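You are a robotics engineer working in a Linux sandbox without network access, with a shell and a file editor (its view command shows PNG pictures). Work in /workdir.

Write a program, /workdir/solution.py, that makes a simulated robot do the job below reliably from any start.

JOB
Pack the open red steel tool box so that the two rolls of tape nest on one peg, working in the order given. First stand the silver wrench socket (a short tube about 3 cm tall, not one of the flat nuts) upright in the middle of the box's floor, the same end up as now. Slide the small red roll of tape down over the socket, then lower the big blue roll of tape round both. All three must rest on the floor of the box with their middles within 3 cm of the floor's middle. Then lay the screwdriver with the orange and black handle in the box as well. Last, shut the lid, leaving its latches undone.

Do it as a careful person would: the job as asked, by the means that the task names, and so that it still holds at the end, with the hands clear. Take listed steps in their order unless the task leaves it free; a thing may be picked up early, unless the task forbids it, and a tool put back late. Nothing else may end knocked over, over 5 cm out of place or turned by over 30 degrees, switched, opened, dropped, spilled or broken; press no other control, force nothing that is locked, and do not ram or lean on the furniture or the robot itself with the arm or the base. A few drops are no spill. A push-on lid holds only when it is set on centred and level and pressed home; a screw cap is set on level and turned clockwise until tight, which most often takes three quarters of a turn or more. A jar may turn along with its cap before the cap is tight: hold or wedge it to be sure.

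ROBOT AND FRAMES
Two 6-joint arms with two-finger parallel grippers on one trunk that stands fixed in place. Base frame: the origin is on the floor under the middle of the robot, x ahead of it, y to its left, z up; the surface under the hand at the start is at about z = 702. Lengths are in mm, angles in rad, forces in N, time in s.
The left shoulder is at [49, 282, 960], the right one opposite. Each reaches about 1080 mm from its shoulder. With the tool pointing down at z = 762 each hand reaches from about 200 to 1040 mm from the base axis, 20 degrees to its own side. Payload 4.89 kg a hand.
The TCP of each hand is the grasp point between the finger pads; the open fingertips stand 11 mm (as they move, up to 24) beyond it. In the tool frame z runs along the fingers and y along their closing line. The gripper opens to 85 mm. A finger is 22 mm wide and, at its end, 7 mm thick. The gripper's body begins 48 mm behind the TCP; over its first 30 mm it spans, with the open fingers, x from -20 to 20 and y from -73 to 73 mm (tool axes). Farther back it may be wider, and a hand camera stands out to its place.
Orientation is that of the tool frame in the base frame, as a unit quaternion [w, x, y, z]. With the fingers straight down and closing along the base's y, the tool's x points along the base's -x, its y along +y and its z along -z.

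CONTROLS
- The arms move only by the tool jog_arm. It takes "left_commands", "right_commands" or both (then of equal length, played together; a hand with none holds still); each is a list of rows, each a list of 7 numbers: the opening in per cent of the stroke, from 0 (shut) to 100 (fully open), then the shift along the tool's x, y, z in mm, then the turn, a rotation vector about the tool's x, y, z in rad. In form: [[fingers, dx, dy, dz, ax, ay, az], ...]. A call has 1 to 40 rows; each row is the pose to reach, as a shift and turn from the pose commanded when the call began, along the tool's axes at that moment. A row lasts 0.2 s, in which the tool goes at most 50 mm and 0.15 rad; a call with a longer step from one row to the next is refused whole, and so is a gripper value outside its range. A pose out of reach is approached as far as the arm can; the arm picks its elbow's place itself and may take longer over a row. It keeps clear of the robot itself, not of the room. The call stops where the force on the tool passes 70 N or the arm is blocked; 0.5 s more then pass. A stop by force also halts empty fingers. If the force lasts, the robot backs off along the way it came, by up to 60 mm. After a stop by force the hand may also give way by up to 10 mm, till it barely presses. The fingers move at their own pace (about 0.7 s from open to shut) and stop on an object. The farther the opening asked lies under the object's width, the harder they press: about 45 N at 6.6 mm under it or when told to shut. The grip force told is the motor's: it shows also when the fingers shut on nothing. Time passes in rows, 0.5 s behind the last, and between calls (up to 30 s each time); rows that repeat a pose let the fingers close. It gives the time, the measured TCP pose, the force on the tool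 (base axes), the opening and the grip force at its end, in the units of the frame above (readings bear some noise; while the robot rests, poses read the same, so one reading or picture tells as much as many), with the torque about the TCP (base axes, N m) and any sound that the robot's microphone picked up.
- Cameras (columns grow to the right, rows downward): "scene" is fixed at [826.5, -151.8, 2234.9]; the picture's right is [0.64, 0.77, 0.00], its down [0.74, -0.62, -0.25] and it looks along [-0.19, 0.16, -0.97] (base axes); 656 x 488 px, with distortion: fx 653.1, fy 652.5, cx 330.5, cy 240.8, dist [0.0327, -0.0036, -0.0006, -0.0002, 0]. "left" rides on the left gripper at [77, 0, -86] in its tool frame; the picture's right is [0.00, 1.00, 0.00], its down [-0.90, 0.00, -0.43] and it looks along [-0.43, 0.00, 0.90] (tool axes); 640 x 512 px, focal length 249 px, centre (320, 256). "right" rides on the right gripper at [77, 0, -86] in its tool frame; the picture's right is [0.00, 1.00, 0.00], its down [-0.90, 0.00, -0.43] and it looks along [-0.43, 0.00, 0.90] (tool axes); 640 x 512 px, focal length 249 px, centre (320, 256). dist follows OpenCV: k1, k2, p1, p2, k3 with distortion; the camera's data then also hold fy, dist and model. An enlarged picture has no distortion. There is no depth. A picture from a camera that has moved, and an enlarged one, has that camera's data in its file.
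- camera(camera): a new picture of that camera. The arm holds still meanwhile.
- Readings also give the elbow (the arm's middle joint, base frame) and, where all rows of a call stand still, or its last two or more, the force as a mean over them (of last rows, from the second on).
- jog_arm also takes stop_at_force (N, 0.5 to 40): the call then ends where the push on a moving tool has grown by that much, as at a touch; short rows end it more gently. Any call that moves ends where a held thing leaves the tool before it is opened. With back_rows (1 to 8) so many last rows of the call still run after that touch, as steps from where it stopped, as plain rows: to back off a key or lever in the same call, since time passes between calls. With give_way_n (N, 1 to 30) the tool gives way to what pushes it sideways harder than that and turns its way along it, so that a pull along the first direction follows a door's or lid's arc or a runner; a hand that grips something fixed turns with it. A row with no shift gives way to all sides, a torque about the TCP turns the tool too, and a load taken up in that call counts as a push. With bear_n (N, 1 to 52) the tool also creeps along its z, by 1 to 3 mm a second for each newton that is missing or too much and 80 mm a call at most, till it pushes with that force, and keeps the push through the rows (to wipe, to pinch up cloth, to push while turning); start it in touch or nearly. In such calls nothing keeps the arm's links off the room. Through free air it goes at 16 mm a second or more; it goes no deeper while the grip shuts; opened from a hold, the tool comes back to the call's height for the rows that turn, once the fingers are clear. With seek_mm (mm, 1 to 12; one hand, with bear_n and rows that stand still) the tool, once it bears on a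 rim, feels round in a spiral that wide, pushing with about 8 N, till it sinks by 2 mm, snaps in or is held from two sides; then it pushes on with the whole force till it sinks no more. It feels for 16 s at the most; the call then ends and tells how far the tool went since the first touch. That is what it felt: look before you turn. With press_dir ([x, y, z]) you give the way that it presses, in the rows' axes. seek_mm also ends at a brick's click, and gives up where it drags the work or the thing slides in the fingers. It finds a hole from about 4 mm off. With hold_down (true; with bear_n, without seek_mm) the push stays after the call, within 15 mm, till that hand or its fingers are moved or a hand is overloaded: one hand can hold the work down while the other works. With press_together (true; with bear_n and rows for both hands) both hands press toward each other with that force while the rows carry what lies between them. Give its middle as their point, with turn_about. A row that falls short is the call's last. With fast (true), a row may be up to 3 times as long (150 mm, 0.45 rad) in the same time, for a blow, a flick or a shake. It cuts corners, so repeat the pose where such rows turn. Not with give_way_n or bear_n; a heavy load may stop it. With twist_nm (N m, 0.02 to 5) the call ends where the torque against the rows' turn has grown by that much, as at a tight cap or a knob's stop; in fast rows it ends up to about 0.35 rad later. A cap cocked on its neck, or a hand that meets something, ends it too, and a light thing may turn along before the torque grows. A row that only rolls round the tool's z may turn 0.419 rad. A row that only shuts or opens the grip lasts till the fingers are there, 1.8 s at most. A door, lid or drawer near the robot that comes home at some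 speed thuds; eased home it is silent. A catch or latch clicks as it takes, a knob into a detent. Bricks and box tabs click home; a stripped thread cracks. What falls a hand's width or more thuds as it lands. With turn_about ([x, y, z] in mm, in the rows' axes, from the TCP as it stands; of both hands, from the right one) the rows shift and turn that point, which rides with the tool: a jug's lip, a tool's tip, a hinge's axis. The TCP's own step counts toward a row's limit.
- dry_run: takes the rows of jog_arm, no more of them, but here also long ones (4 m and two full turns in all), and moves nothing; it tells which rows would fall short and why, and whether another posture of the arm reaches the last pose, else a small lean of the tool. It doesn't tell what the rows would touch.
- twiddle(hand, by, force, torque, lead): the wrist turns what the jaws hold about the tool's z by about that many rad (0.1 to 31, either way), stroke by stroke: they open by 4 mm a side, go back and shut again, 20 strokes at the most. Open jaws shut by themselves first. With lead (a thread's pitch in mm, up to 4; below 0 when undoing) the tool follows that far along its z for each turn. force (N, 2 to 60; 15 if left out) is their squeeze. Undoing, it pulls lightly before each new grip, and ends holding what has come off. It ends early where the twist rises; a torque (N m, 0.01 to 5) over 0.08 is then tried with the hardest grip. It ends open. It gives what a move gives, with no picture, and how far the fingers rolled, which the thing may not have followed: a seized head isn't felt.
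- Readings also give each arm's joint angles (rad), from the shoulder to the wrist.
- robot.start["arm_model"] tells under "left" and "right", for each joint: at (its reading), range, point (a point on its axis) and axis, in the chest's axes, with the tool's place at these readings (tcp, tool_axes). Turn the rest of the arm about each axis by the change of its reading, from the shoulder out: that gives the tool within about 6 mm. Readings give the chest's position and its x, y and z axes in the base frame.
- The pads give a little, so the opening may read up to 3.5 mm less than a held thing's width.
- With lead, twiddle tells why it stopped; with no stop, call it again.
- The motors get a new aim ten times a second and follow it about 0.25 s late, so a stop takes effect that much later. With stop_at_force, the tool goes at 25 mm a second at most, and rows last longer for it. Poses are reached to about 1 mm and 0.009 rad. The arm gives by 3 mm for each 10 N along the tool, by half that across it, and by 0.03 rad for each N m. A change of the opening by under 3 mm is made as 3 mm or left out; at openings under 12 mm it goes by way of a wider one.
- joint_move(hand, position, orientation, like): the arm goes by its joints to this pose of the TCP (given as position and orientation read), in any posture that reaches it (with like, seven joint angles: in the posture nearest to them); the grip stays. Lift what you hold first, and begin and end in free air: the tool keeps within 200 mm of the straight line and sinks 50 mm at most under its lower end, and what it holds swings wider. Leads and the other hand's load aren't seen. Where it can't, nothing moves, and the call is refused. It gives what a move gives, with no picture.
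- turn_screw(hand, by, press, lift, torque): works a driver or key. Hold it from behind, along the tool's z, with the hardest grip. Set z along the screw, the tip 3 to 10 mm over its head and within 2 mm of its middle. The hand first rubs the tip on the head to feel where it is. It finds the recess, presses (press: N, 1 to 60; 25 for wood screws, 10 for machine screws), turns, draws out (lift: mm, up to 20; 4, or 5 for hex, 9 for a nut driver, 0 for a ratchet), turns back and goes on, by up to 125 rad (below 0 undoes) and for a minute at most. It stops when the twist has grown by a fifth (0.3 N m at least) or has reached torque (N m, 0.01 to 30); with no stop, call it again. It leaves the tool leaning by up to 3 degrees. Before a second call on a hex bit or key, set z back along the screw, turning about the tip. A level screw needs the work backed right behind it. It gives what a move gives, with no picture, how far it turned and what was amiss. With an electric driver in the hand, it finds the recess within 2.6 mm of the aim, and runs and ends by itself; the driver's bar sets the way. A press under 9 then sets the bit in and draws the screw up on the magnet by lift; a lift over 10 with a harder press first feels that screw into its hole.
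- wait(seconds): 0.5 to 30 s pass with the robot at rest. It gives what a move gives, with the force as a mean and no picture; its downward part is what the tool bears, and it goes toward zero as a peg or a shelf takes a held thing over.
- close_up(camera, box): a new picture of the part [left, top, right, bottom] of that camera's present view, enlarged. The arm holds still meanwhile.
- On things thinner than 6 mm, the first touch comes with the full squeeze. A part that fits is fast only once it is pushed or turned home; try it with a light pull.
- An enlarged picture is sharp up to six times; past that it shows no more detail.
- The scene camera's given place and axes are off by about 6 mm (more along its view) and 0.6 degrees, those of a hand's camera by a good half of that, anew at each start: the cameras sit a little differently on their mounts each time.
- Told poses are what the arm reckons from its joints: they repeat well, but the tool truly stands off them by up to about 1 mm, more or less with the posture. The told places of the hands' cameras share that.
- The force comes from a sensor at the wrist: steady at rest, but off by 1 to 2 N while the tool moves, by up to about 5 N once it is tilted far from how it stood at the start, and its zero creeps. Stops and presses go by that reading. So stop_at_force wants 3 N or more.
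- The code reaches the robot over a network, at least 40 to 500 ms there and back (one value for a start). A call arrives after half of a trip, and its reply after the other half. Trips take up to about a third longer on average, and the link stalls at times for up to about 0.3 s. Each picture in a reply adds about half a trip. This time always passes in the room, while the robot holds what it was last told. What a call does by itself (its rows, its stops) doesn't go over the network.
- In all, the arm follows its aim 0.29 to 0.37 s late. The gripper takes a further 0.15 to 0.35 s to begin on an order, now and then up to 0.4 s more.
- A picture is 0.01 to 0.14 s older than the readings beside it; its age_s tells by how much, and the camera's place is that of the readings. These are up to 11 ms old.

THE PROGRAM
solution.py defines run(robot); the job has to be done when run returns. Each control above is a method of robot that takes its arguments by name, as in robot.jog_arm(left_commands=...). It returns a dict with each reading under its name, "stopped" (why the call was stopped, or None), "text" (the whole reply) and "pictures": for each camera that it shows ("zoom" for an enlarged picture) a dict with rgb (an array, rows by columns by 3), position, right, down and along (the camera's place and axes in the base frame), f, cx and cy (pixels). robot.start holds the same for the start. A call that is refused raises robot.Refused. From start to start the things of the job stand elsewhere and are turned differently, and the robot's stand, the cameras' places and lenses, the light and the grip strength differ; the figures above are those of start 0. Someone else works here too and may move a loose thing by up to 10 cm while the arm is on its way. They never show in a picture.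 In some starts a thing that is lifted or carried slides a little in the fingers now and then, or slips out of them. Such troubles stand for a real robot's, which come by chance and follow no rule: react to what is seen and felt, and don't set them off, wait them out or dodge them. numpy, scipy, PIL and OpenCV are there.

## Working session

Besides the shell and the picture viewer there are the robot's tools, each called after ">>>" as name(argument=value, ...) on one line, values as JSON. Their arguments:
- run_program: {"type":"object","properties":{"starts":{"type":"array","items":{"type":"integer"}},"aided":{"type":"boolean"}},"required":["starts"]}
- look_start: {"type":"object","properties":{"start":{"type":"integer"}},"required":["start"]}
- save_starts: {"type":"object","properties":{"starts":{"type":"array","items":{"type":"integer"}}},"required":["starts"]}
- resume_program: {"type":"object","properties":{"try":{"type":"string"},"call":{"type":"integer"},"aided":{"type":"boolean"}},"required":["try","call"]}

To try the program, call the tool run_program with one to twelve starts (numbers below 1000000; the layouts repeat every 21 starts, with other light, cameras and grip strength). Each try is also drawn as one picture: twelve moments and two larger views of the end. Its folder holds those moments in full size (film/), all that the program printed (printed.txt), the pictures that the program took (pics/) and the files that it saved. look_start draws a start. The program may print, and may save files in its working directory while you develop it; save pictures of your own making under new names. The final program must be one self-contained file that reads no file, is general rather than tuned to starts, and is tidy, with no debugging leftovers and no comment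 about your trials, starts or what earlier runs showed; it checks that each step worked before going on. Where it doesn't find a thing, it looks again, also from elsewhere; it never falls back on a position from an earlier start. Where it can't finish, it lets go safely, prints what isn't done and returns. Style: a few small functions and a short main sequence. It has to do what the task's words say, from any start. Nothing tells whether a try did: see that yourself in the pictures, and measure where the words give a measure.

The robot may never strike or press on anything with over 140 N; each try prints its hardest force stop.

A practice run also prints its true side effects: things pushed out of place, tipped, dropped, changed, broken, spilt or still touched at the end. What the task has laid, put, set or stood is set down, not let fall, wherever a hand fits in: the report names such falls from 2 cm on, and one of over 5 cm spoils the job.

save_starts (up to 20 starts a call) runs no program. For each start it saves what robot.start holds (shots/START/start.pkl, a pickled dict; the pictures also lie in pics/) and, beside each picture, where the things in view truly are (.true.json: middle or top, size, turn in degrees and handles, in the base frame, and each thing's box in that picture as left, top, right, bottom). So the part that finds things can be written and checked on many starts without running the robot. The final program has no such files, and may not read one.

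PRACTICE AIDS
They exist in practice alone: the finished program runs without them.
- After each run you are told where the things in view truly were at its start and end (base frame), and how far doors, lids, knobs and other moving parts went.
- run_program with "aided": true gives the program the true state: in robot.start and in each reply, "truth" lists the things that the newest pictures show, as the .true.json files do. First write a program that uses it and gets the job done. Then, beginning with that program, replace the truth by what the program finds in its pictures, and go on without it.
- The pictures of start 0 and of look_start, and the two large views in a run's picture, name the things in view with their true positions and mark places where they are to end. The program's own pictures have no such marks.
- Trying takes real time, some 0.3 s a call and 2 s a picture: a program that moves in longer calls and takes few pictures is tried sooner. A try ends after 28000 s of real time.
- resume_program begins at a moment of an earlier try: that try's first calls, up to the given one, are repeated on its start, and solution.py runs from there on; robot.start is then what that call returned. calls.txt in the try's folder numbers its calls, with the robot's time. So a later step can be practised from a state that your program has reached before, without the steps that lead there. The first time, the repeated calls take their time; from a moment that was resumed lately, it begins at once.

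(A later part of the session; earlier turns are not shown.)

```bash
cd /workdir/runs; for d in 01[0-7]_*; do echo == $d; grep -v -e '^  open' -e '^False' $d/out.txt | sed 's/stopped in row.*tool got//; s/array//; s/\.0,/,/g; s/aim.*//' | awk '/inhand/{printf "%s",$0; next}{print}' | cut -c1-230; done
```

```text
== 010_start10
socket right lean -18 0 room 10 31 ([499, 64, 716.0], 0, -104.0) t 66.8
  gap 24.0 43.9 ([499, 64, 716.0], 0, -104.0) [ 0.4 -0.2  0.5]
  inhand (([ 2.,  0., 20.]), 0, 24.0)  inhand (([ 2.,  0., 20.]), 0, 24.0)  inhand (([ 1., -0., 20.]), 0, 24.0)  set True  [0.1 0.  0.3] [-0.6, -0.4, 0.6]
  placed ([723, 229, 719.0], 0, -44.0) 
red tape right lean -18 0 room 65 29 ([323, 6, 711.0], 0, 26.0) t 136.8
  gap 60.9 43.6 ([323, 6, 712.0], 0, 26.0) [0.6 0.2 0.1]
  inhand (([ 2.,  0., 15.]), 0, 60.9)  inhand (([ 3.,  0., 16.]), 0, 60.9)  inhand (([ 1.,  0., 16.]), 0, 60.9)  set True  [-0.4  0.2 -0.4] [-0.8, -0.2, 0.3]
  placed ([723, 228, 714.0], 0, 87.0) 
blue tape right lean 0 3.141592653589793 room 92 17 ([483, -244, 714.0], 0, -40.0) t 204.2
  gap 17.7 43.8 ([483, -245, 715.0], 0, -41.0) [ 0.5 -0.1  0.1]
  inhand (([ 0., 46., 24.]), 0, 17.7)  inhand (([-1., 46., 24.]), 0, 17.7)  inhand (([ 0., 47., 24.]), 1, 17.7)  set True  [-0.6 -0.4 -0.5] [0.2, 0.6, -0.3]
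  placed ([723, 220, 717.0], 0, -42.0) 
screwdriver right lean 0 3.141592653589793 room 66 17 ([340, 80, 717.0], 0, 0.0) t 272.5
  gap 33.3 43.5 ([340, 80, 717.0], 1, 0.0) [ 0.1  0.1 -0.4]
  inhand (([52.,  0., 12.]), 1, 33.3)  inhand (([52.,  0., 11.]), 1, 33.3)  inhand (([52.,  1., 11.]), 2, 33.3)  set True  [ 0.1  0.1 -1. ] [-0.1, 0.2, 0.7]
  placed ([722, 110, 720.0], 0, -161.0) 
lid left (-205, -191, 0) 1.0 0 0
7.3 [-0.9, 2.5, -4.5]
[] [-3.1, -1.2, 0.2]
-0.0
== 010_start13
socket right lean 0 0 room 35 41 ([276, -134, 716.0], 0, -175.0) t 73.9
  gap 23.5 29.4 ([276, -134, 716.0], 0, -175.0) [ 0.1  0.1 -0.8]
  inhand (([ 0., -0., 16.]), 0, 23.5)  inhand (([ 0.,  0., 16.]), 0, 23.5)  inhand (([ 0., -0., 16.]), 0, 23.5)  set True  [-0.6  0.5 -0.4] [-0.1, 0.3, 0.8]
  placed ([739, 139, 719.0], 0, -175.0) 
red tape right lean 12 0 room 92 51 ([376, -458, 711.0], 0, -91.0) t 149.7
  gap 61.9 29.8 ([376, -458, 712.0], 0, -91.0) [0.1 0.2 0.1]
  inhand (([-1., -0., 15.]), 0, 61.9)  inhand (([-1., -0., 15.]), 0, 61.9)  inhand (([-1.,  0., 15.]), 0, 61.9)  set True  [0.1 0.1 0.2] [0.1, 0.5, 1.0]
  placed ([739, 139, 714.0], 0, -106.0) 
blue tape right lean 0 3.141592653589793 room 92 46 ([523, -352, 714.0], 0, -66.0) t 225.0
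  gap 18.5 29.4 ([523, -353, 715.0], 0, -66.0) [0.1 0.4 0.7]
  inhand (([-0., 46., 25.]), 0, 18.5)  inhand (([ 0., 46., 25.]), 0, 18.5)  inhand (([ 0., 47., 25.]), 0, 18.5)  set True  [0.6 0.5 0.6] [0.1, 0.4, 0.3]
  placed ([743, 133, 717.0], 0, -20.0) 
screwdriver right lean 0 3.141592653589793 room 92 17 ([398, -69, 717.0], 0, -41.0) t 302.3
  MOVED before pre ([377, -133, 717.0], 22, -44.0)
screwdriver right lean 0 3.141592653589793 room 92 17 ([377, -133, 717.0], 22, -44.0) t 327.7
  gap 33.6 29.2 ([377, -133, 717.0], 21, -43.0) [ 0.2 -0.1 -0.7]
  inhand (([52.,  0., 12.]), 21, 33.6)  inhand (([52., -0., 11.]), 20, 33.6)  inhand (([52., -1., 11.]), 21, 33.6)  set True  [ 0.5  0.1 -0.8] [0.5, 0, 1.0]
  placed ([739, 22, 720.0], 22, -161.0) 
lid right (-205, -191, 0) 1.0 0 0
== 010_start14
socket right lean 18 0 room 25 51 ([222, -198, 716.0], 0, 6.0) t 61.2
  gap 23.5 26.9 ([222, -199, 716.0], 0, 6.0) [ 0.7 -0.5 -0.3]
  inhand (([-1.,  0., 20.]), 0, 23.5)  TROUBLE stopped in row 6 (right hand): the held thing left the tool; the commanded pose is now the measured one 91.0 [ 2.251e+02 -1.954e+02  8.809e+02  8.000e-01  0.000e+00  3.000e-01] ([269,
socket left lean 0 0 room 37 31 ([269, -172, 716.0], 180, -125.0) t 93.5
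  gap 20.9 27.2 ([269, -171, 716.0], 180, -135.0) [-0.4 -0.1 -0.1]
  inhand (([ 1.,  1., 17.]), 180, 20.9)  inhand (([ 0.,  1., 17.]), 180, 20.9)  inhand (([ 0.,  1., 17.]), 180, 20.9)  set True  [ 0.   0.2 -0.1] [0, 0.6, 0.6]
  placed ([689, 190, 719.0], 180, -75.0) 
red tape left lean 0 0 room 72 31 ([307, -49, 711.0], 0, -11.0) t 166.9
  gap 62.1 27.3 ([308, -49, 711.0], 0, -11.0) [0.3 0.  0.8]
  inhand (([-1.,  1., 14.]), 0, 62.1)  inhand (([ 1.,  1., 14.]), 0, 62.1)  inhand (([ 0.,  1., 13.]), 0, 62.1)  set True  [-0.2 -0.3  0.9] [0.1, 1.1, 0.3]
  placed ([689, 189, 714.0], 0, 19.0) 
blue tape right lean 0 3.141592653589793 room 92 46 ([612, -310, 714.0], 0, -177.0) t 227.9
  gap 19.1 26.7 ([613, -312, 715.0], 0, -178.0) [-0.2 -1.1 -0.1]
  inhand (([-1., 46., 24.]), 0, 19.1)  inhand (([-1., 47., 24.]), 0, 19.1)  inhand (([-1., 46., 25.]), 0, 18.0)  set True  [ 0.5 -0.3  1.2] [0, -0.4, 0.3]
  placed ([694, 182, 717.0], 0, -139.0) 
screwdriver right lean 0 3.141592653589793 room 92 17 ([384, 26, 717.0], 0, 5.0) t 296.6
  gap 33.1 26.8 ([384, 26, 717.0], 1, 4.0) [-0.2 -0.3  0.1]
  inhand (([52., -1., 12.]), 1, 33.1)  inhand (([52., -1., 11.]), 1, 33.1)  inhand (([51.,  1., 12.]), 2, 33.1)  set True  [ 0.  -0.1 -0.3] [-0.5, -0.8, 0.2]
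  placed ([689, 71, 720.0], 0, -161.0) 
lid left (-243, -50, 0) 0.0 -0.4 0
4.5 [-3.8, 2.3, -4.5]
[] [-0.2, 2.8, -0.4]
-0.0
== 010_start16
socket left lean 0 0 room 74 51 ([678, -53, 716.0], 0, 27.0) t 65.0
  MOVED before pre ([714, -5, 716.0], 0, 8.0)
socket left lean 0 0 room 32 51 ([719, 2, 716.0], 0, 8.0) t 90.0
  touched 
  gap 0.0 30.9 ([719, 2, 716.0], 0, 8.0) [ 0.3  0.5 44.9]
  inhand (([ 0., -1., 62.]), 0, 0.0)  inhand (([  1.,   0., 166.]), 0, 0.0)  inhand (([ -47., -301.,   67.]), 0, 0.0)  set False None [ 0.4  0.  -4.3] [-0.3, -0.3, -0.2]
  placed ([719, 2, 716.0], 0, 8.0) 
red tape right lean 12 0 room 92 50 ([750, -436, 711.0], 0, 88.0) t 153.8
  gap 60.5 37.8 ([750, -436, 711.0], 0, 88.0) [0.3 0.4 0.3]
  inhand (([-1., -0., 16.]), 0, 60.5)  inhand (([-1., -0., 15.]), 0, 60.5)  inhand (([-1., -0., 15.]), 0, 60.5)  set True  [0.3 0.3 4.5] [0.3, 0.5, 0.9]
  placed ([671, 301, 714.0], 0, 0.0) 
blue tape left lean 0 0 room 92 39 ([706, -183, 714.0], 0, -136.0) t 223.1
  gap 16.8 37.5 ([706, -182, 715.0], 0, -136.0) [-0.1  0.2  0.6]
  inhand (([  0., -46.,  25.]), 0, 16.8)  inhand (([  0., -46.,  25.]), 0, 16.8)  inhand (([  0., -46.,  28.]), 0, 16.3)  set True  [-0.3 -0.5  2.8] [0.8, -0.2, -0.3]
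  placed ([671, 310, 717.0], 0, -106.0) 
screwdriver left lean 0 3.141592653589793 room 70 17 ([564, -61, 717.0], 0, -133.0) t 297.3
  gap 33.3 38.2 ([564, -61, 717.0], 1, -133.0) [-0.4  0.4  0.2]
  inhand (([52., -0., 12.]), 1, 33.3)  inhand (([52., -1., 12.]), 1, 33.3)  inhand (([52., -1., 12.]), 1, 33.3)  set True  [-0.2 -0.2  0.5] [0.7, -0.1, 0.5]
  placed ([591, 387, 720.0], 0, -157.0) 
lid left (-243, -50, 0) 0.0 0 0
4.1 [-2.3, -5.5, -3.0]
['heard: thud'] [0.2, -3, 0.1]
-0.0
== 010_start2
socket left lean 0 0 room 12 31 ([543, 49, 716.0], 0, 149.0) t 71.5
  gap 24.0 20.7 ([543, 49, 716.0], 0, 149.0) [ 0.3 -0.4  0.3]
  inhand (([ 0.,  0., 17.]), 0, 24.0)  inhand (([ 1.,  0., 21.]), 1, 24.0)  inhand (([ 0.,  0., 21.]), 1, 24.0)  set True  [0.3 0.4 3.4] [0.2, 0, 0.5]
  placed ([739, 190, 719.0], 0, 132.0) 
red tape left lean -6 0 room 30 30 ([384, -421, 711.0], 0, -138.0) t 143.3
  gap 60.5 20.9 ([384, -421, 712.0], 0, -138.0) [-0.7 -0.1  0.3]
  inhand (([ 1.,  1., 14.]), 0, 60.5)  inhand (([ 0.,  0., 14.]), 0, 60.5)  inhand (([ 0.,  0., 14.]), 0, 60.2)  set True  [-0.1 -0.7  0.2] [0.4, -0.3, 0.2]
  placed ([739, 189, 714.0], 0, -45.0) 
blue tape left lean 0 0 room 92 43 ([362, -161, 714.0], 0, -51.0) t 220.4
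  gap 18.9 21.0 ([362, -160, 715.0], 0, -52.0) [-0.2 -0.   0.5]
  inhand (([  0., -46.,  25.]), 0, 18.9)  inhand (([ -1., -46.,  25.]), 0, 18.9)  inhand (([ -1., -46.,  26.]), 0, 17.6)  set True  [0.3 0.2 1.1] [0.3, 0, 0.6]
  placed ([742, 197, 717.0], 0, -26.0) 
screwdriver right lean 0 3.141592653589793 room 53 17 ([504, -86, 717.0], 0, -101.0) t 294.9
  gap 33.3 21.2 ([504, -86, 717.0], 1, -101.0) [ 0.1  0.1 -0.4]
  inhand (([52.,  0., 12.]), 1, 33.3)  inhand (([52., -0., 11.]), 1, 33.3)  inhand (([53.,  0., 11.]), 3, 33.3)  set True  [-0.2 -0.  -0.4] [0.3, -0.9, 0.9]
  placed ([738, 71, 720.0], 0, -161.0) 
lid left (-243, -50, 0) 0.0 -0.4 0
4.7 [0.2, 0.4, -2.5]
['heard: thud'] [2, 0.3, 1.0]
-0.0
== 010_start5
socket left lean 0 0 room 92 31 ([430, 9, 716.0], 0, -143.0) t 64.3
  gap 20.8 38.0 ([430, 9, 716.0], 0, -149.0) [ 0.4  0.1 -0.3]
  inhand (([ 0., -0., 17.]), 0, 20.8)  inhand (([ 0.,  1., 16.]), 0, 20.8)  inhand (([ 1.,  0., 16.]), 0, 20.8)  set True  [ 0.   0.2 -0.2] [0.2, 0, 0.3]
  placed ([789, 140, 719.0], 0, -134.0) 
red tape left lean 0 0 room 45 31 ([354, -213, 711.0], 0, 42.0) t 129.9
  gap 60.8 37.6 ([354, -213, 712.0], 0, 42.0) [-0.4 -0.2  0.4]
  inhand (([-0.,  1., 13.]), 0, 60.8)  inhand (([-0.,  0., 13.]), 0, 60.8)  inhand (([-0.,  0., 14.]), 1, 60.8)  set True  [-0.5  0.2  0.5] [0.3, 0.4, 0.4]
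  placed ([788, 139, 714.0], 0, 87.0) 
blue tape right lean 0 3.141592653589793 room 92 30 ([703, -344, 714.0], 0, 158.0) t 194.5
  gap 18.8 38.2 ([703, -345, 715.0], 0, 158.0) [-0.1 -0.1 -0.2]
  inhand (([-0., 46., 24.]), 0, 18.8)  inhand (([-0., 46., 24.]), 0, 18.8)  inhand (([-0., 46., 24.]), 0, 18.8)  set True  [-0.3 -0.1 -0.2] [0.1, 0.3, 0.9]
  placed ([789, 131, 717.0], 0, 173.0) 
screwdriver left lean 0 3.141592653589793 room 90 16 ([522, -76, 717.0], 0, 66.0) t 266.9
  gap 33.2 37.1 ([522, -76, 717.0], 1, 66.0) [-0.1  0.3 -0. ]
  inhand (([52.,  0., 12.]), 1, 33.2)  inhand (([52.,  0., 11.]), 1, 33.2)  inhand (([51.,  1., 12.]), 1, 33.2)  set True  [ 0.2 -0.3 -0. ] [-0.8, 0.4, 0.7]
  placed ([789, 47, 720.0], 0, 159.0) 
lid right (-205, -191, 0) 1.0 -0.2 0
6.7 [1, -5.3, -0.6]
[] [1.8, -1.2, 4.5]
-0.0
== 010_start6
socket right lean 24 0 room 89 35 ([281, -269, 716.0], 0, -5.0) t 67.6
  gap 20.8 31.0 ([281, -269, 716.0], 0, 1.0) [ 0.4 -0.1  0.7]
  inhand (([-3.,  0., 21.]), 0, 20.8)  inhand (([-2.,  0., 21.]), 0, 20.8)  inhand (([-2.,  0., 20.]), 1, 20.8)  set True  [ 0.2 -0.   0. ] [-0.8, -0.1, 0.1]
  placed ([739, 140, 719.0], 0, -45.0) 
red tape left lean 0 0 room 30 31 ([352, -305, 711.0], 0, -22.0) t 136.3
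  gap 61.1 30.9 ([352, -305, 712.0], 0, -22.0) [ 0.6 -0.1 -0.5]
  inhand (([-0., -1., 12.]), 0, 61.1)  inhand (([-1., -0., 12.]), 0, 61.1)  inhand (([ 0., -0., 12.]), 0, 61.1)  set True  [-0.4  0.2 -0. ] [0.1, 0.2, 0.6]
  placed ([739, 139, 714.0], 0, 84.0) 
blue tape right lean 0 3.141592653589793 room 92 46 ([490, -407, 714.0], 0, -109.0) t 224.0
  gap 17.7 31.6 ([489, -408, 715.0], 0, -108.0) [-0.4 -0.2  0.1]
  inhand (([-0., 46., 24.]), 0, 17.7)  inhand (([-0., 46., 25.]), 0, 17.7)  inhand (([-1., 46., 24.]), 1, 17.7)  set True  [ 0.6  0.2 -0.2] [-0.2, 0.1, -0.1]
  placed ([744, 132, 717.0], 0, -48.0) 
screwdriver right lean 0 3.141592653589793 room 75 17 ([403, -40, 717.0], 0, -158.0) t 299.8
  gap 33.5 31.2 ([403, -40, 717.0], 1, -159.0) [-0.5 -0.7  0.6]
  inhand (([51.,  1., 13.]), 1, 33.5)  inhand (([52.,  1., 13.]), 1, 33.5)  inhand (([51., -0., 13.]), 1, 33.5)  set True  [-0.5 -0.   0.4] [-0.4, 0.1, -0.6]
  placed ([738, 22, 720.0], 0, -161.0) 
lid right (-205, -191, 0) 1.0 0 0
== 010_start8
socket right lean 24 0 room 74 42 ([262, -255, 716.0], 0, 19.0) t 66.6
  gap 21.1 43.5 ([262, -255, 716.0], 0, 14.0) [ 0.1 -0.3 -0.3]
  inhand (([-3.,  0., 20.]), 0, 21.1)  inhand (([-2.,  0., 20.]), 0, 21.1)  inhand (([-1., -0., 20.]), 0, 20.8)  set False None [ 0.9 -0.5 -1.3] [0.2, -0.6, 4.0]
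  placed ([739, 190, 719.0], 0, -61.0) 
red tape left lean 0 0 room 92 31 ([346, -95, 711.0], 0, 165.0) t 133.4
  gap 62.0 43.7 ([346, -95, 712.0], 0, 165.0) [ 0.2 -0.2  0.3]
  inhand (([ 0.,  0., 12.]), 0, 62.0)  inhand (([-0.,  0., 13.]), 0, 62.0)  inhand (([ 1.,  1., 14.]), 0, 62.0)  set True  [-0.2 -0.4  0.3] [0.2, 0.5, 0.8]
  placed ([739, 189, 714.0], 0, -166.0) 
blue tape right lean 0 3.141592653589793 room 92 45 ([451, -433, 714.0], 0, -107.0) t 206.2
  gap 17.1 43.8 ([451, -434, 715.0], 0, -107.0) [ 0.1 -0.3 -0.2]
  inhand (([-0., 46., 24.]), 0, 17.1)  inhand (([-0., 46., 24.]), 0, 17.1)  inhand (([-0., 46., 24.]), 0, 17.1)  set True  [-0.1 -0.3 -1. ] [-0.5, -0.4, 1.5]
  placed ([741, 181, 717.0], 0, -62.0) 
screwdriver right lean 0 3.141592653589793 room 61 17 ([334, 25, 717.0], 0, 6.0) t 280.2
  gap 33.2 43.9 ([334, 25, 717.0], 1, 6.0) [-0.2 -0.6  0.2]
  inhand (([52., -1., 12.]), 1, 33.2)  inhand (([53., -1., 12.]), 1, 33.2)  inhand (([52.,  0., 11.]), 1, 33.2)  set True  [-0.5  0.7 -0.3] [0.2, 0.1, 0.8]
  placed ([738, 72, 720.0], 0, -161.0) 
lid left (-243, -50, 0) 0.0 -0.4 0
5.6 [0.3, -1.7, -7.5]
[] [4.4, 0.4, -2.7]
-0.0
```

```bash
cd /workdir; ls; ls dev runs; cat dev/p0_head.py dev/p1_geom.py
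```

```text
dev
pics
runs
shots
solution.py
start0
dev:
__pycache__
a.png
aided.py
b.png
base.py
common.py
core.py
p0_head.py
p1_geom.py
p2_plan.py
p3_cell.py
sc0.png
sc1.png
sc2.png
sc3.png

runs:
003_start10
004_start0
005_start0
006_start0
007_start0
008_start13
009_start0
010_start10
010_start13
010_start14
010_start16
010_start2
010_start5
010_start6
010_start8
"""Pack the tool box: socket, red tape round it, blue tape round both, screwdriver, lid.

Lengths are in mm and angles in rad.  A hand pose is [x, y, z, yaw, lean_x, lean_y]: the tool
points straight down, is leaned about its own level axes and then turned about the vertical.
"""
from dataclasses import dataclass, replace
from itertools import combinations, product

import cv2
import numpy as np
from scipy import ndimage, optimize
from scipy.spatial.transform import Rotation

UP = np.array([0.0, 0.0, 1.0])
TOOL_DOWN = np.diag([-1.0, 1.0, -1.0])
SIDE = {"left": 1, "right": -1}
OTHER = {"left": "right", "right": "left"}
STROKE = 85.2
LOOK_HEIGHT, CARRY_HEIGHT = 385, 180            # of the hand over the bench

BOX_DEPTH, BOX_LENGTH, BOX_RIM, BOX_FLOOR = 240, 382, 76, 3
HINGE, LID_REACH, LID_SKIRT = 123, 243, 22


class Trouble(Exception):
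    """A step that could not be done."""


# ---------------------------------------------------------------- geometry

def turn(vector):
    """Rotation matrices for rotation vectors of any leading shape."""
    vector = np.asarray(vector, float)
    return Rotation.from_rotvec(vector.reshape(-1, 3)).as_matrix().reshape(vector.shape + (3,))


def heading(angle):
    return np.stack([np.cos(angle), np.sin(angle), np.zeros_like(angle)], -1)


def wrap(angle):
    return (angle + np.pi) % (2 * np.pi) - np.pi


def length(vector):
    return np.linalg.norm(vector, axis=-1)


def tool_axes(pose):
    return turn(pose[..., 3:4] * UP) @ turn(pose[..., [4, 5, 3]] * [1, 1, 0]) @ TOOL_DOWN


def as_pose(position, axes):
    _, _, z, w = Rotation.from_matrix(axes @ TOOL_DOWN).as_quat()
    yaw = 2 * np.arctan2(z, w)
    lean = Rotation.from_matrix(turn(-yaw * UP) @ axes @ TOOL_DOWN).as_rotvec()
    return np.r_[position, yaw, lean[:2]]


def shifted(pose, by):
    return pose + np.r_[by, 0, 0, 0]


def at_height(pose, z):
    return np.where(np.arange(6) == 2, z, pose)


def interpolate(poses, step, turn_step):
    """The poses after the first one, with enough between them to keep each step short."""
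    path = []
    for a, b in zip(poses, poses[1:]):
        steps = int(max(length((b - a)[:3]) / step, length((b - a)[3:]) / turn_step)) + 1
        path.extend(np.linspace(a, b, steps + 1)[1:])


def slab(origin, axes, *spans):
    """A cuboid as (middle, axes, half size), from its span along each of the axes."""
    spans = np.array(spans, float)
    return origin + axes @ spans.mean(1), axes, np.ptp(spans, axis=1) / 2


def slab_distance(points, slabs):
    distance = np.inf
    for middle, axes, half in slabs:
        over = np.abs((points - middle) @ axes) - half
        distance = np.minimum(distance, length(np.maximum(over, 0)) + np.minimum(over.max(-1), 0))
    return distance


@dataclass
class Box:
    """The tool box; its x points from the middle to the hinge, its y along the hinge."""
    middle: np.ndarray
    yaw: float
    opening: float

    @property
    def axes(self):
        return turn(self.yaw * UP)

    def point(self, local):
        return self.middle + np.asarray(local) @ self.axes.T

    def lid(self, opening):
        """The hinge and the lid's axes: when it is shut, they are those of the box."""
        return self.point([HINGE, 0, BOX_RIM]), self.axes @ turn([0, opening, 0])

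    def slabs(self, margin=0, height=BOX_RIM, with_lid=True):
        """Walls, latches and lid; a margin keeps the hand from what stands round the box."""
        x, y = BOX_DEPTH / 2, BOX_LENGTH / 2
        spans = []
        for s in (-1, 1):
            spans += [((s * (x - 2), s * x), (-y, y), (0, BOX_RIM)),
                      ((-x, x), (s * (y - 2), s * y), (0, BOX_RIM)),
                      ((-x - 46, -x), (s * 126, s * 154), (40, 68))]
            if margin:
                spans += [((s * (x + 10), s * (x + margin)), (-y, y), (0, height)),
                          ((-x, x), (s * (y + 10), s * (y + margin)), (0, height))]
        slabs = [slab(self.middle, self.axes, *span) for span in spans]
        if with_lid:
            lid = self.lid(self.opening)
            slabs += [slab(*lid, (-LID_REACH - 8, 0), (-y, y), (0, LID_SKIRT)),
                      slab(*lid, (-130, -116), (-65, 65), (0, 55))]
        return slabs


# ---------------------------------------------------------------- the robot's body

BEAM = slab(np.zeros(3), np.eye(3), (-140, 160), (-560, 560), (700, 800))


def arm_base(hand):
    return np.array([60.0, 420.0 * SIDE[hand], 960.0])


def fingertip(gap):
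    """How far the fingertips stand beyond the TCP at this opening."""
    return np.sqrt(57 ** 2 - (gap / 2 - 6) ** 2) - 33


def gripper_balls(gap):
    """Balls (x, y, z, radius) in the tool's frame that cover the hand and its camera."""
    y, z = gap / 2, fingertip(gap)
    knuckle, shoulder = np.array([0, y + 19, z - 49, 14]), [0, 54 + 0.14 * gap, -64 - gap / 4, 14]
    finger = [[7, y + 4, z - 4, 4], [-7, y + 4, z - 4, 4], [4, y + 7, z - 14, 7],
              [-4, y + 7, z - 14, 7], [0, y + 7, z - 28, 10], [0, y + 6, z - 48, 19],
              *np.linspace(knuckle, shoulder, 3), [0, 20, -80, 28]]
    body = [[0, 0, depth, 41] for depth in (-130, -170, -210, -242, -270)]
    fittings = [[-42, 0, -98, 24], [81, 0, -97, 20], [55, 0, -110, 10]]
    return np.vstack([finger, np.multiply(finger, [1, -1, 1, 1]), body, fittings])


def wrist_place(hand, poses):
    """Where the wrist is at these poses, and the bearing of the arm's plane."""
    wrist = poses[..., :3] - 242 * tool_axes(poses)[..., 2]
    x, y, _ = np.moveaxis(wrist - arm_base(hand), -1, 0)
    return wrist, np.arctan2(y, x) + SIDE[hand] * np.arcsin(np.minimum(134 / np.hypot(x, y), 1))


def arm_balls(hand, poses):
    """Middles and radii of balls that cover the arm, and whether it reaches the poses."""
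    base, axes = arm_base(hand), tool_axes(poses)
    wrist, bearing = wrist_place(hand, poses)
    out, across = heading(bearing), heading(bearing + np.pi / 2)
    link = np.cross(axes[..., 2], across)
    bend = length(link)
    link = link / bend[..., None]
    inward = -SIDE[hand] * across
    corner = wrist - 100 * link
    ahead, up = ((corner - base) * out).sum(-1), (corner - base)[..., 2]
    span = np.hypot(ahead, up)
    cosine = np.clip((425 ** 2 + span ** 2 - 392 ** 2) / (2 * 425 * span), -1, 1)
    rise = (np.arctan2(up, ahead) + np.arccos(cosine))[..., None]
    elbow = base + 425 * (np.cos(rise) * out + np.sin(rise) * UP)
    reached = ((span > 230) & (span < 806) & (ahead > 60) & (bend > 0.4)
               & ((link * axes[..., 0]).sum(-1) < np.cos(0.25)))
    links = [(corner - 22 * link, wrist - 45 * link, 3, 43),
             (corner - 45 * inward, corner - 145 * inward, 3, 46),
             (corner - 127 * inward, elbow, 10, 48),
             (base + 138 * inward, elbow + 138 * inward, 6, 68)]
    middles = np.concatenate([np.linspace(a, b, n, axis=-2) for a, b, n, _ in links], -2)
    return middles, np.concatenate([[radius] * n for _, _, n, radius in links]), reached


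def body_balls(hand, poses, gap):
    """Middles and radii of balls that cover hand and arm, and whether the poses are reached."""
    balls = gripper_balls(gap)
    middles = poses[..., None, :3] + balls[:, :3] @ np.swapaxes(tool_axes(poses), -1, -2)
    arm, radii, reached = arm_balls(hand, poses)
    return np.concatenate([middles, arm], -2), np.r_[balls[:, 3], radii], reached


def unwound(hand, pose):
    """The same pose, with the yaw that the wrist reaches without passing its end stop."""
    bearing = wrist_place(hand, pose)[1]
    return np.r_[pose[:3], bearing + wrap(pose[3] - bearing), pose[4:]]


def parking(hand):
    return np.array([440.0, 680.0 * SIDE[hand], 1200.0, 0, 0, 0])


def clearance(hand, poses, gap, slabs):
    """The least room between the arm and the slabs or the parked arm; -inf out of reach."""
    middles, radii, reached = body_balls(hand, poses, gap)
    room = slab_distance(middles, [BEAM, *slabs])
    for middle, radius in zip(*body_balls(OTHER[hand], parking(OTHER[hand]), STROKE)[:2]):
        if radius > 40:
            room = np.minimum(room, length(middles - middle) - radius - 30)
    return np.where(reached, (room - radii).min(-1), -np.inf)
```

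```bash
cd /workdir; cat dev/p2_plan.py dev/p3_cell.py
```

```text
# ---------------------------------------------------------------- the things and how to hold them

@dataclass(frozen=True)
class Thing:
    """A thing stands at a spot [x, y, z of its foot, yaw] and is gripped across its y."""
    name: str
    radius: float
    height: float
    width: float            # between the pads
    opening: float          # of the fingers on their way in
    grip_height: float      # of the gripped point
    grip_depth: float       # from that point to the fingertips
    grip_offset: float = 0  # of that point from the middle
    core: tuple = ()        # inner and outer radius of a roll's card core


SOCKET = Thing("socket", 11.5, 28, 22, 46, 17, 10)
RED_TAPE = Thing("red tape", 31, 19, 62, 82, 11, 7, core=(17.2, 20.4))
BLUE_TAPE = Thing("blue tape", 56, 25, 18, 40, 19, 6, grip_offset=47, core=(38, 41))
DRIVER = Thing("screwdriver", 17, 31, 32, 52, 16, 12)
DRIVER_BALLS = np.array([[x, 0, 15, 17 if x < 40 else 5] for x in np.linspace(-34, 152, 11)])


def grip_poses(thing, spots, lean, flip):
    """The hand's poses that hold the thing at these spots."""
    yaw = spots[..., 3:]
    poses = np.concatenate([spots[..., :3], yaw + flip, 0 * yaw, 0 * yaw + lean], -1)
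    corner = abs(np.sin(lean)) * (4 if thing.grip_offset else 11)
    poses[..., :3] += thing.grip_offset * heading(yaw[..., 0] + np.pi / 2)
    poses[..., :3] += (thing.grip_height + corner) * UP
    poses[..., :3] -= (fingertip(thing.width) - thing.grip_depth) * tool_axes(poses)[..., 2]
    return poses


def any_way_round(position, count=24):
    yaws = np.linspace(-np.pi, np.pi, count, endpoint=False)
    return np.column_stack([np.tile(position[:3], (count, 1)), yaws])


def shaft_clearance(hand, poses, gap, slabs, top):
    """The clearance on the way straight down to the poses from the height top."""
    return np.min([clearance(hand, pose, gap, slabs)
                   for pose in np.linspace(poses, at_height(poses, top), 3)], 0)


def merit(hand, poses, room):
    """Room counts most while it is scarce; a wrist near its middle is a little better."""
    roll = abs(wrap(poses[..., 3] - wrist_place(hand, poses)[1]))
    return np.minimum(room, 10) + 0.15 * np.minimum(room, 30) - 0.4 * roll


def lid_path(box, edge, slant, lead):
    """Hand poses that straddle the lid's edge from its open place until it is all but shut.

    The fingers come at the point edge from the side slant (0 is the front), and at first
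    leaned by lead toward the lid's outside.
    """
    inward, poses = heading(slant), []
    last = np.arcsin(19 / -edge[0])
    for share in np.linspace(0, 1, 25):
        hinge, axes = box.lid(box.opening + share * (last - box.opening))
        lean = lead + share * (0.7 - lead)
        along = inward * np.cos(lean) - UP * np.sin(lean)
        across = inward * np.sin(lean) + UP * np.cos(lean)
        point = edge + (21 - 3.5 * share) * inward + (11 + 13.5 * share) * UP
        tool = np.column_stack([np.cross(across, along), across, along])
        poses.append(as_pose(hinge + axes @ point, axes @ tool))
    return np.array(poses)


# ---------------------------------------------------------------- moving

class Arms:
    """The robot's two hands, moved one at a time while the other is parked."""

    def __init__(self, robot):
        self.robot, self.reading = robot, robot.start
        self.asked = {hand: STROKE for hand in SIDE}
        self.bench, self.box = 702.0, None

    def pose(self, hand):
        w, *xyz = self.reading[hand + "_orientation"]
        axes = Rotation.from_quat([*xyz, w]).as_matrix()
        return unwound(hand, as_pose(self.reading[hand + "_position"], axes))

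    def gap(self, hand):
        return self.reading[hand + "_finger_gap"]

    def follow(self, hand, poses, step=45, **options):
        """Go straight from pose to pose; with stop_at_force, tell whether something was met."""
        poses = [self.pose(hand), *(unwound(hand, pose) for pose in poses)]
        path = interpolate(poses, step, 0.14)
        path = np.vstack([path, path[-1]])
        for part in np.array_split(path, 1 + len(path) // 38):
            here = self.pose(hand)
            axes = tool_axes(here)
            grip = np.full(len(part), 100 * self.asked[hand] / STROKE)
            turns = Rotation.from_matrix(axes.T @ tool_axes(part)).as_rotvec()
            rows = np.column_stack([grip, (part - here)[:, :3] @ axes, turns]).tolist()
            self.reading = self.robot.jog_arm(**{hand + "_commands": rows}, **options)
            if self.reading["stopped"]:
                if "stop_at_force" not in options:
                    raise Trouble(self.reading["stopped"])
                return True
        return False

    def set_gap(self, hand, gap):
        self.asked[hand] = float(np.clip(gap, 0, STROKE))
        rows = [[100 * self.asked[hand] / STROKE, 0, 0, 0, 0, 0, 0]] * 3
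        self.reading = self.robot.jog_arm(**{hand + "_commands": rows})
        return self.gap(hand)

    def rise(self, hand, height=CARRY_HEIGHT, step=30):
        pose = self.pose(hand)
        if pose[2] < self.bench + height - 5:
            self.follow(hand, [at_height(pose, self.bench + height)], step)

    def travel(self, hand, goal, room=25):
        """Go to a pose above the clutter: straight, round the box's lid or over it."""
        start, goal = self.pose(hand), unwound(hand, goal)
        top = max(self.bench + LOOK_HEIGHT, start[2], goal[2])
        routes, slabs = [[], [np.r_[goal[:2], start[2], goal[3:]]]], []
        if self.box:
            slabs = self.box.slabs()
            for x, y in product((0, 150), (-330, 330)):
                beside = self.box.point([x, y, CARRY_HEIGHT])
                routes.append([unwound(hand, np.r_[beside, goal[3:]])])
        routes.append([at_height(start, top), at_height(goal, top)])
        rooms = [clearance(hand, interpolate([start, *route, goal], 30, 0.2), self.gap(hand),
                           slabs).min() for route in routes]
        if max(rooms) < -5:
            raise Trouble(f"the {hand} hand finds no free way")
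        best = np.argmax(np.minimum(rooms, max(min(room, max(rooms) - 2), -5)))
        self.follow(hand, [*routes[best], goal])

    def park(self, hand):
        if length(self.pose(hand) - parking(hand)) > 5:
            self.rise(hand)
            self.travel(hand, parking(hand))
```

```bash
cd /workdir; cat dev/aided.py; cat dev/common.py; cat solution.py
```

```text
import pickle,time,sys
from core import *
NAME={SOCKET:'socket',RED_TAPE:'insulating tape',BLUE_TAPE:'masking tape',DRIVER:'cross screwdriver'}
def proj(P,X):
    d=np.asarray(X,float)-P['position']; z=d@P['along']
    return np.stack([P['cx']+P['f']*(d@P['right'])/z,P['cy']+P['f']*(d@P['down'])/z],-1)
def plan(A,thing,spots,targets,hands=SIDE):
    best=(-np.inf,); top=A.bench+CARRY_HEIGHT
    for hand,lean,flip in product(hands,np.radians([0,6,-6,12,-12,18,-18,24,-24,30,-30]),(0,np.pi)):
        cost=abs(lean)*(40 if thing is BLUE_TAPE else 15)
        if best[0]>29-cost: continue
        a=grip_poses(thing,spots,lean,flip); b=grip_poses(thing,targets,lean,flip)
        ra=shaft_clearance(hand,a,thing.opening,A.box.slabs(),top); rb=shaft_clearance(hand,b,thing.opening,A.box.slabs(150,135),top)
        ma,mb=merit(hand,a,ra),merit(hand,b,rb); i,j=ma.argmax(),mb.argmax()
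        sc=ma[i]+mb[j]-cost
        if sc>best[0]: best=(sc,hand,lean,flip,a[i],b[j],spots[i],targets[j],ra[i],rb[j])
    return best
def driver_targets(box,ring):
    c=np.array([[*box.point([x,y,BOX_FLOOR]),box.yaw+a] for x in range(-70,71,10) for y in (-120,-110,-100,100,110,120) for a in np.radians(np.arange(0,360,10))])
    P=c[:,None,:3]+DRIVER_BALLS[:,:1]*heading(c[:,3])[:,None]+15*UP
    L=abs((P-box.middle)@box.axes)
    room=(np.minimum(np.minimum(118-L[...,0],189-L[...,1]),length((P-ring)[...,:2])-56)-DRIVER_BALLS[:,3]).min(1)
    return c[np.argsort(-room)[:40]]
def plan_lid(A):
    best=(-np.inf,)
    opts=[((-LID_REACH,y,0),0.,0) for y in (-50,50)]+[((-205,-s*191,0),s*a,6) for s in (1,-1) for a in (np.pi/2,1.0)]
    for hand,(edge,slant,cost),lead,flip in product(SIDE,opts,(0,-.2,-.4),(0,np.pi)):
        P=lid_path(A.box,np.array(edge,float),slant,lead)
        P=np.array([as_pose(p[:3],tool_axes(p)@turn([0,0,flip])) for p in P])
        back=shifted(P[0],-70*tool_axes(P[0])[:,2]+20*UP)
        P=np.vstack([back,P]); m,r,ok=body_balls(hand,P,60)
        if not ok.all(): continue
        room=clearance(hand,P,60,[]).min()
        sc=min(room,30)-cost-10*abs(lead)-3*abs(edge[1]+50)/100*(slant==0)
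        if sc>best[0]: best=(sc,hand,P,edge,slant,lead,flip)
    return best
def run(robot,pics=True):
    A=Arms(robot); T={}; LOG=[]
    def upd(r):
        for t in r.get('truth',[]):
            if 'top' in t or t['name']!='red tool box': T[t['name']]=t
    def snap(tag,hand,centre=None,radius=None,cam=None):
        cam=cam or hand
        if centre is None: r=robot.camera(camera=cam); P=r['pictures'][cam]
        else:
            p=A.pose(hand); R=tool_axes(p); P0=dict(position=p[:3]+R@[77,0,-86],right=R@[0,1,0],down=R@[-.902,0,-.432],along=R@[-.432,0,.902],f=249,cx=320,cy=256)
            q=proj(P0,centre+radius*heading(np.arange(12)*np.pi/6)); lo=np.maximum(q.min(0),0); hi=np.minimum(q.max(0),[640,512])
            r=robot.close_up(camera=hand,box=[int(v) for v in (*lo,*hi)]); P=r['pictures']['zoom']
        upd(r); LOG.append(dict(tag=tag,hand=hand,P=P,pose=A.pose(hand),gap=A.gap(hand),centre=centre,truth=dict(T)))
    def look(tag,hand,c,radius):
        if not pics: return snap(tag,hand,cam='scene')
        c=np.r_[c[:2],A.bench]; b=arm_base(hand); d=(c-b)[:2]; xy=b[:2]+d*np.clip(length(d),330,810)/length(d)
        p=np.r_[xy,A.bench+LOOK_HEIGHT,0,0,0]; be=wrist_place(hand,p)[1]
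        ys=be+np.radians([-135,-45,45,135]); 
        if A.pose(hand)[3]>be: ys=ys[::-1]
        for y in ys:
            p[3]=y; A.travel(hand,p); snap(tag,hand,c,radius)
    def spot(th):
        t=T[NAME[th]]; c=np.r_[t['centre'][:2],A.bench]
        if th is DRIVER:
            y=np.radians(t['yaw']); return np.r_[c-52*heading(y),y][None]
        return any_way_round(c)
    def show(th): t=T[NAME[th]]; return t['centre'],t['tilt'],t['yaw']
    upd(robot.start)
    L=T['tool box lid']; c=np.r_[T['red tool box']['top'][:2],702.]; d=L['pivot']-c
    A.box=Box(c,np.arctan2(d[1],d[0]),np.radians(100))
    try:
        A.park('left'); A.park('right'); snap('scene','left',cam='scene')
        for hand in SIDE if pics else ():
            s=SIDE[hand]
            for p in [(520,-80,0,-2.1,0,.3),(620,80,0,0,0,-.25),(470,120,30,0,.35,0),(520,-60,0,2.1,0,.3),(600,-100,0,.7,-.3,0)]:
                p=np.array(p,float)+[0,s*200,702+LOOK_HEIGHT+20,0,0,0]; A.travel(hand,p); snap('calib',hand)
            if hand=='left': look('box',hand,c,330)
            A.park(hand)
        mid=A.box.point([0,0,BOX_FLOOR])
        for th in (SOCKET,RED_TAPE,BLUE_TAPE,DRIVER):
          for attempt in range(3):
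            try:
                snap('scene','left',cam='scene')
                tg=driver_targets(A.box,mid) if th is DRIVER else any_way_round(mid)
                sc,hand,lean,flip,a,b,sa,sb,ra,rb=plan(A,th,spot(th),tg)
                print(th.name,hand,'lean',round(np.degrees(lean)),flip,'room',round(ra),round(rb),show(th),'t',A.reading['time'])
                A.park(OTHER[hand]); A.set_gap(hand,STROKE); look('look '+th.name,hand,sa,190)
                if length(spot(th)[0,:2]-sa[:2])>3: print('  MOVED before look end',show(th)); continue
                A.travel(hand,at_height(a,A.bench+CARRY_HEIGHT))
                snap('hover '+th.name,hand)
                if length(spot(th)[0,:2]-sa[:2])>3: print('  MOVED before hover',show(th)); continue
                A.follow(hand,[shifted(a,55*UP)]); snap('pre '+th.name,hand)
                if length(spot(th)[0,:2]-sa[:2])>3: print('  MOVED before pre',show(th)); A.rise(hand); continue
                A.set_gap(hand,th.opening)
                if A.follow(hand,[a],5,stop_at_force=10): print('  touched',A.reading['stopped'])
                g=A.set_gap(hand,0); snap('gripped '+th.name,hand); print('  gap',g,A.reading[hand+'_grip_force'],show(th),(A.pose(hand)-a)[:3].round(1))
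                def inhand(): 
                    p=A.pose(hand); return ((np.array(T[NAME[th]]['centre'])-p[:3])@tool_axes(p)).round(0),T[NAME[th]]['tilt'],A.gap(hand)
                print('  inhand',inhand())
                A.rise(hand); snap('lifted '+th.name,hand); print('  inhand',inhand())
                A.travel(hand,at_height(b,A.bench+CARRY_HEIGHT))
                A.follow(hand,[shifted(b,45*UP)],25); snap('held '+th.name,hand); print('  inhand',inhand())
                if th is BLUE_TAPE:
                    t=A.follow(hand,[shifted(b,9*UP)],5,stop_at_force=6)
                    b=shifted(b,7*heading(sb[3]+np.pi/2)); t=t or A.follow(hand,[shifted(b,9*UP)],3)
                else: t=A.follow(hand,[shifted(b,8*UP)],5,stop_at_force=6)
                t=t or A.follow(hand,[shifted(b,-4*UP)],1.2,stop_at_force=5)
                print('  set',t,A.reading['stopped'],(A.pose(hand)-b)[:3].round(1),A.reading[hand+'_force'])
                A.set_gap(hand,A.gap(hand)+(6 if th is BLUE_TAPE else 14)); print('  open',A.gap(hand))
                A.follow(hand,[shifted(A.pose(hand),40*UP)],10); A.set_gap(hand,STROKE if th is not DRIVER else 60); snap('placed '+th.name,hand)
                A.rise(hand); print('  placed',show(th),'aim',sb.round(1))
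                look('check '+th.name,hand,mid,200 if th is DRIVER else 110)
                break
            except Trouble as e:
                snap('trouble',hand); snap('trouble',hand,cam='scene'); print('  TROUBLE',e,A.reading['time'],A.pose(hand).round(1),show(th),A.gap(hand)); A.set_gap(hand,STROKE); A.rise(hand)
        sc,hand,P,edge,slant,lead,flip=plan_lid(A); print('lid',hand,edge,slant,lead,flip)
        A.park(OTHER[hand]); A.set_gap(hand,60); A.travel(hand,P[0],10)
        print(A.follow(hand,P[1:2],5,stop_at_force=10))
        A.follow(hand,P[2:-2],20); print(A.follow(hand,P[-2:],4,stop_at_force=15)); snap('lid',hand,cam='scene'); print(T['tool box lid']['now'],A.reading[hand+'_force'])
        out=-A.box.axes@heading(slant); p=A.pose(hand)
        A.follow(hand,[shifted(p,18*out-8*UP)],1.5); print([l for l in A.reading['text'].split('\n') if 'ound' in l or 'thud' in l],A.reading[hand+'_force'])
        A.follow(hand,[shifted(p,30*out+40*UP)],15); snap('lid',hand,cam='scene'); print(T['tool box lid']['now'])
        A.box.opening=0; A.rise(hand); A.set_gap(hand,STROKE); look('shut',hand,mid,300)
    finally:
        pickle.dump(LOG,open('log.pkl','wb'))
import json,pickle,numpy as np,cv2,glob,os
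def load(s):
    return pickle.load(open(f'/workdir/shots/{s}/start.pkl','rb'))
def truth(s):
    T={}
    for c in ['scene','left','right']:
        for t in json.load(open(f'/workdir/shots/{s}/pics/000_{c}.true.json'))['things']:
            T.setdefault(t['name'],t)
    return T
def sheet(ims,cols,fn,scale=1):
    h=max(i.shape[0] for i in ims); w=max(i.shape[1] for i in ims)
    rows=(len(ims)+cols-1)//cols
    S=np.zeros((rows*h,cols*w,3),np.uint8)
    for k,i in enumerate(ims):
        if i.ndim==2: i=np.dstack([i]*3)
        S[k//cols*h:k//cols*h+i.shape[0],k%cols*w:k%cols*w+i.shape[1]]=i
    if scale!=1: S=cv2.resize(S,None,fx=scale,fy=scale,interpolation=cv2.INTER_AREA if scale<1 else cv2.INTER_CUBIC)
    cv2.imwrite(fn,S[...,::-1])
from base import *
def ortho(P,c,z,size,res,ex=(0,-1,0),ey=(-1,0,0)):
    w,h=int(size[0]/res),int(size[1]/res)
    u,v=np.meshgrid((np.arange(w)-w/2)*res,(np.arange(h)-h/2)*res)
    X=np.array([c[0],c[1],z])+u[...,None]*np.array(ex)+v[...,None]*np.array(ey)
    m=proj(P,X).astype(np.float32)
    return cv2.remap(P['rgb'],m[...,0],m[...,1],cv2.INTER_CUBIC)
def grid(im,res,step=20):
    im=im.copy(); h,w=im.shape[:2]
    for k in range(-30,31):
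        x=int(w/2+k*step/res); y=int(h/2+k*step/res)
        cv2.line(im,(x,0),(x,12),(255,255,0)); cv2.line(im,(0,y),(12,y),(255,255,0))
        if k%2==0: cv2.putText(im,str(k*step),(x-10,25),0,.4,(255,255,0)); cv2.putText(im,str(k*step),(14,y+4),0,.4,(255,255,0))
    return im
import sys; sys.path.insert(0,'/workdir/dev')
import aided
def run(robot):
    sys.stdout=open('out.txt','w',buffering=1)
    aided.run(robot)
```

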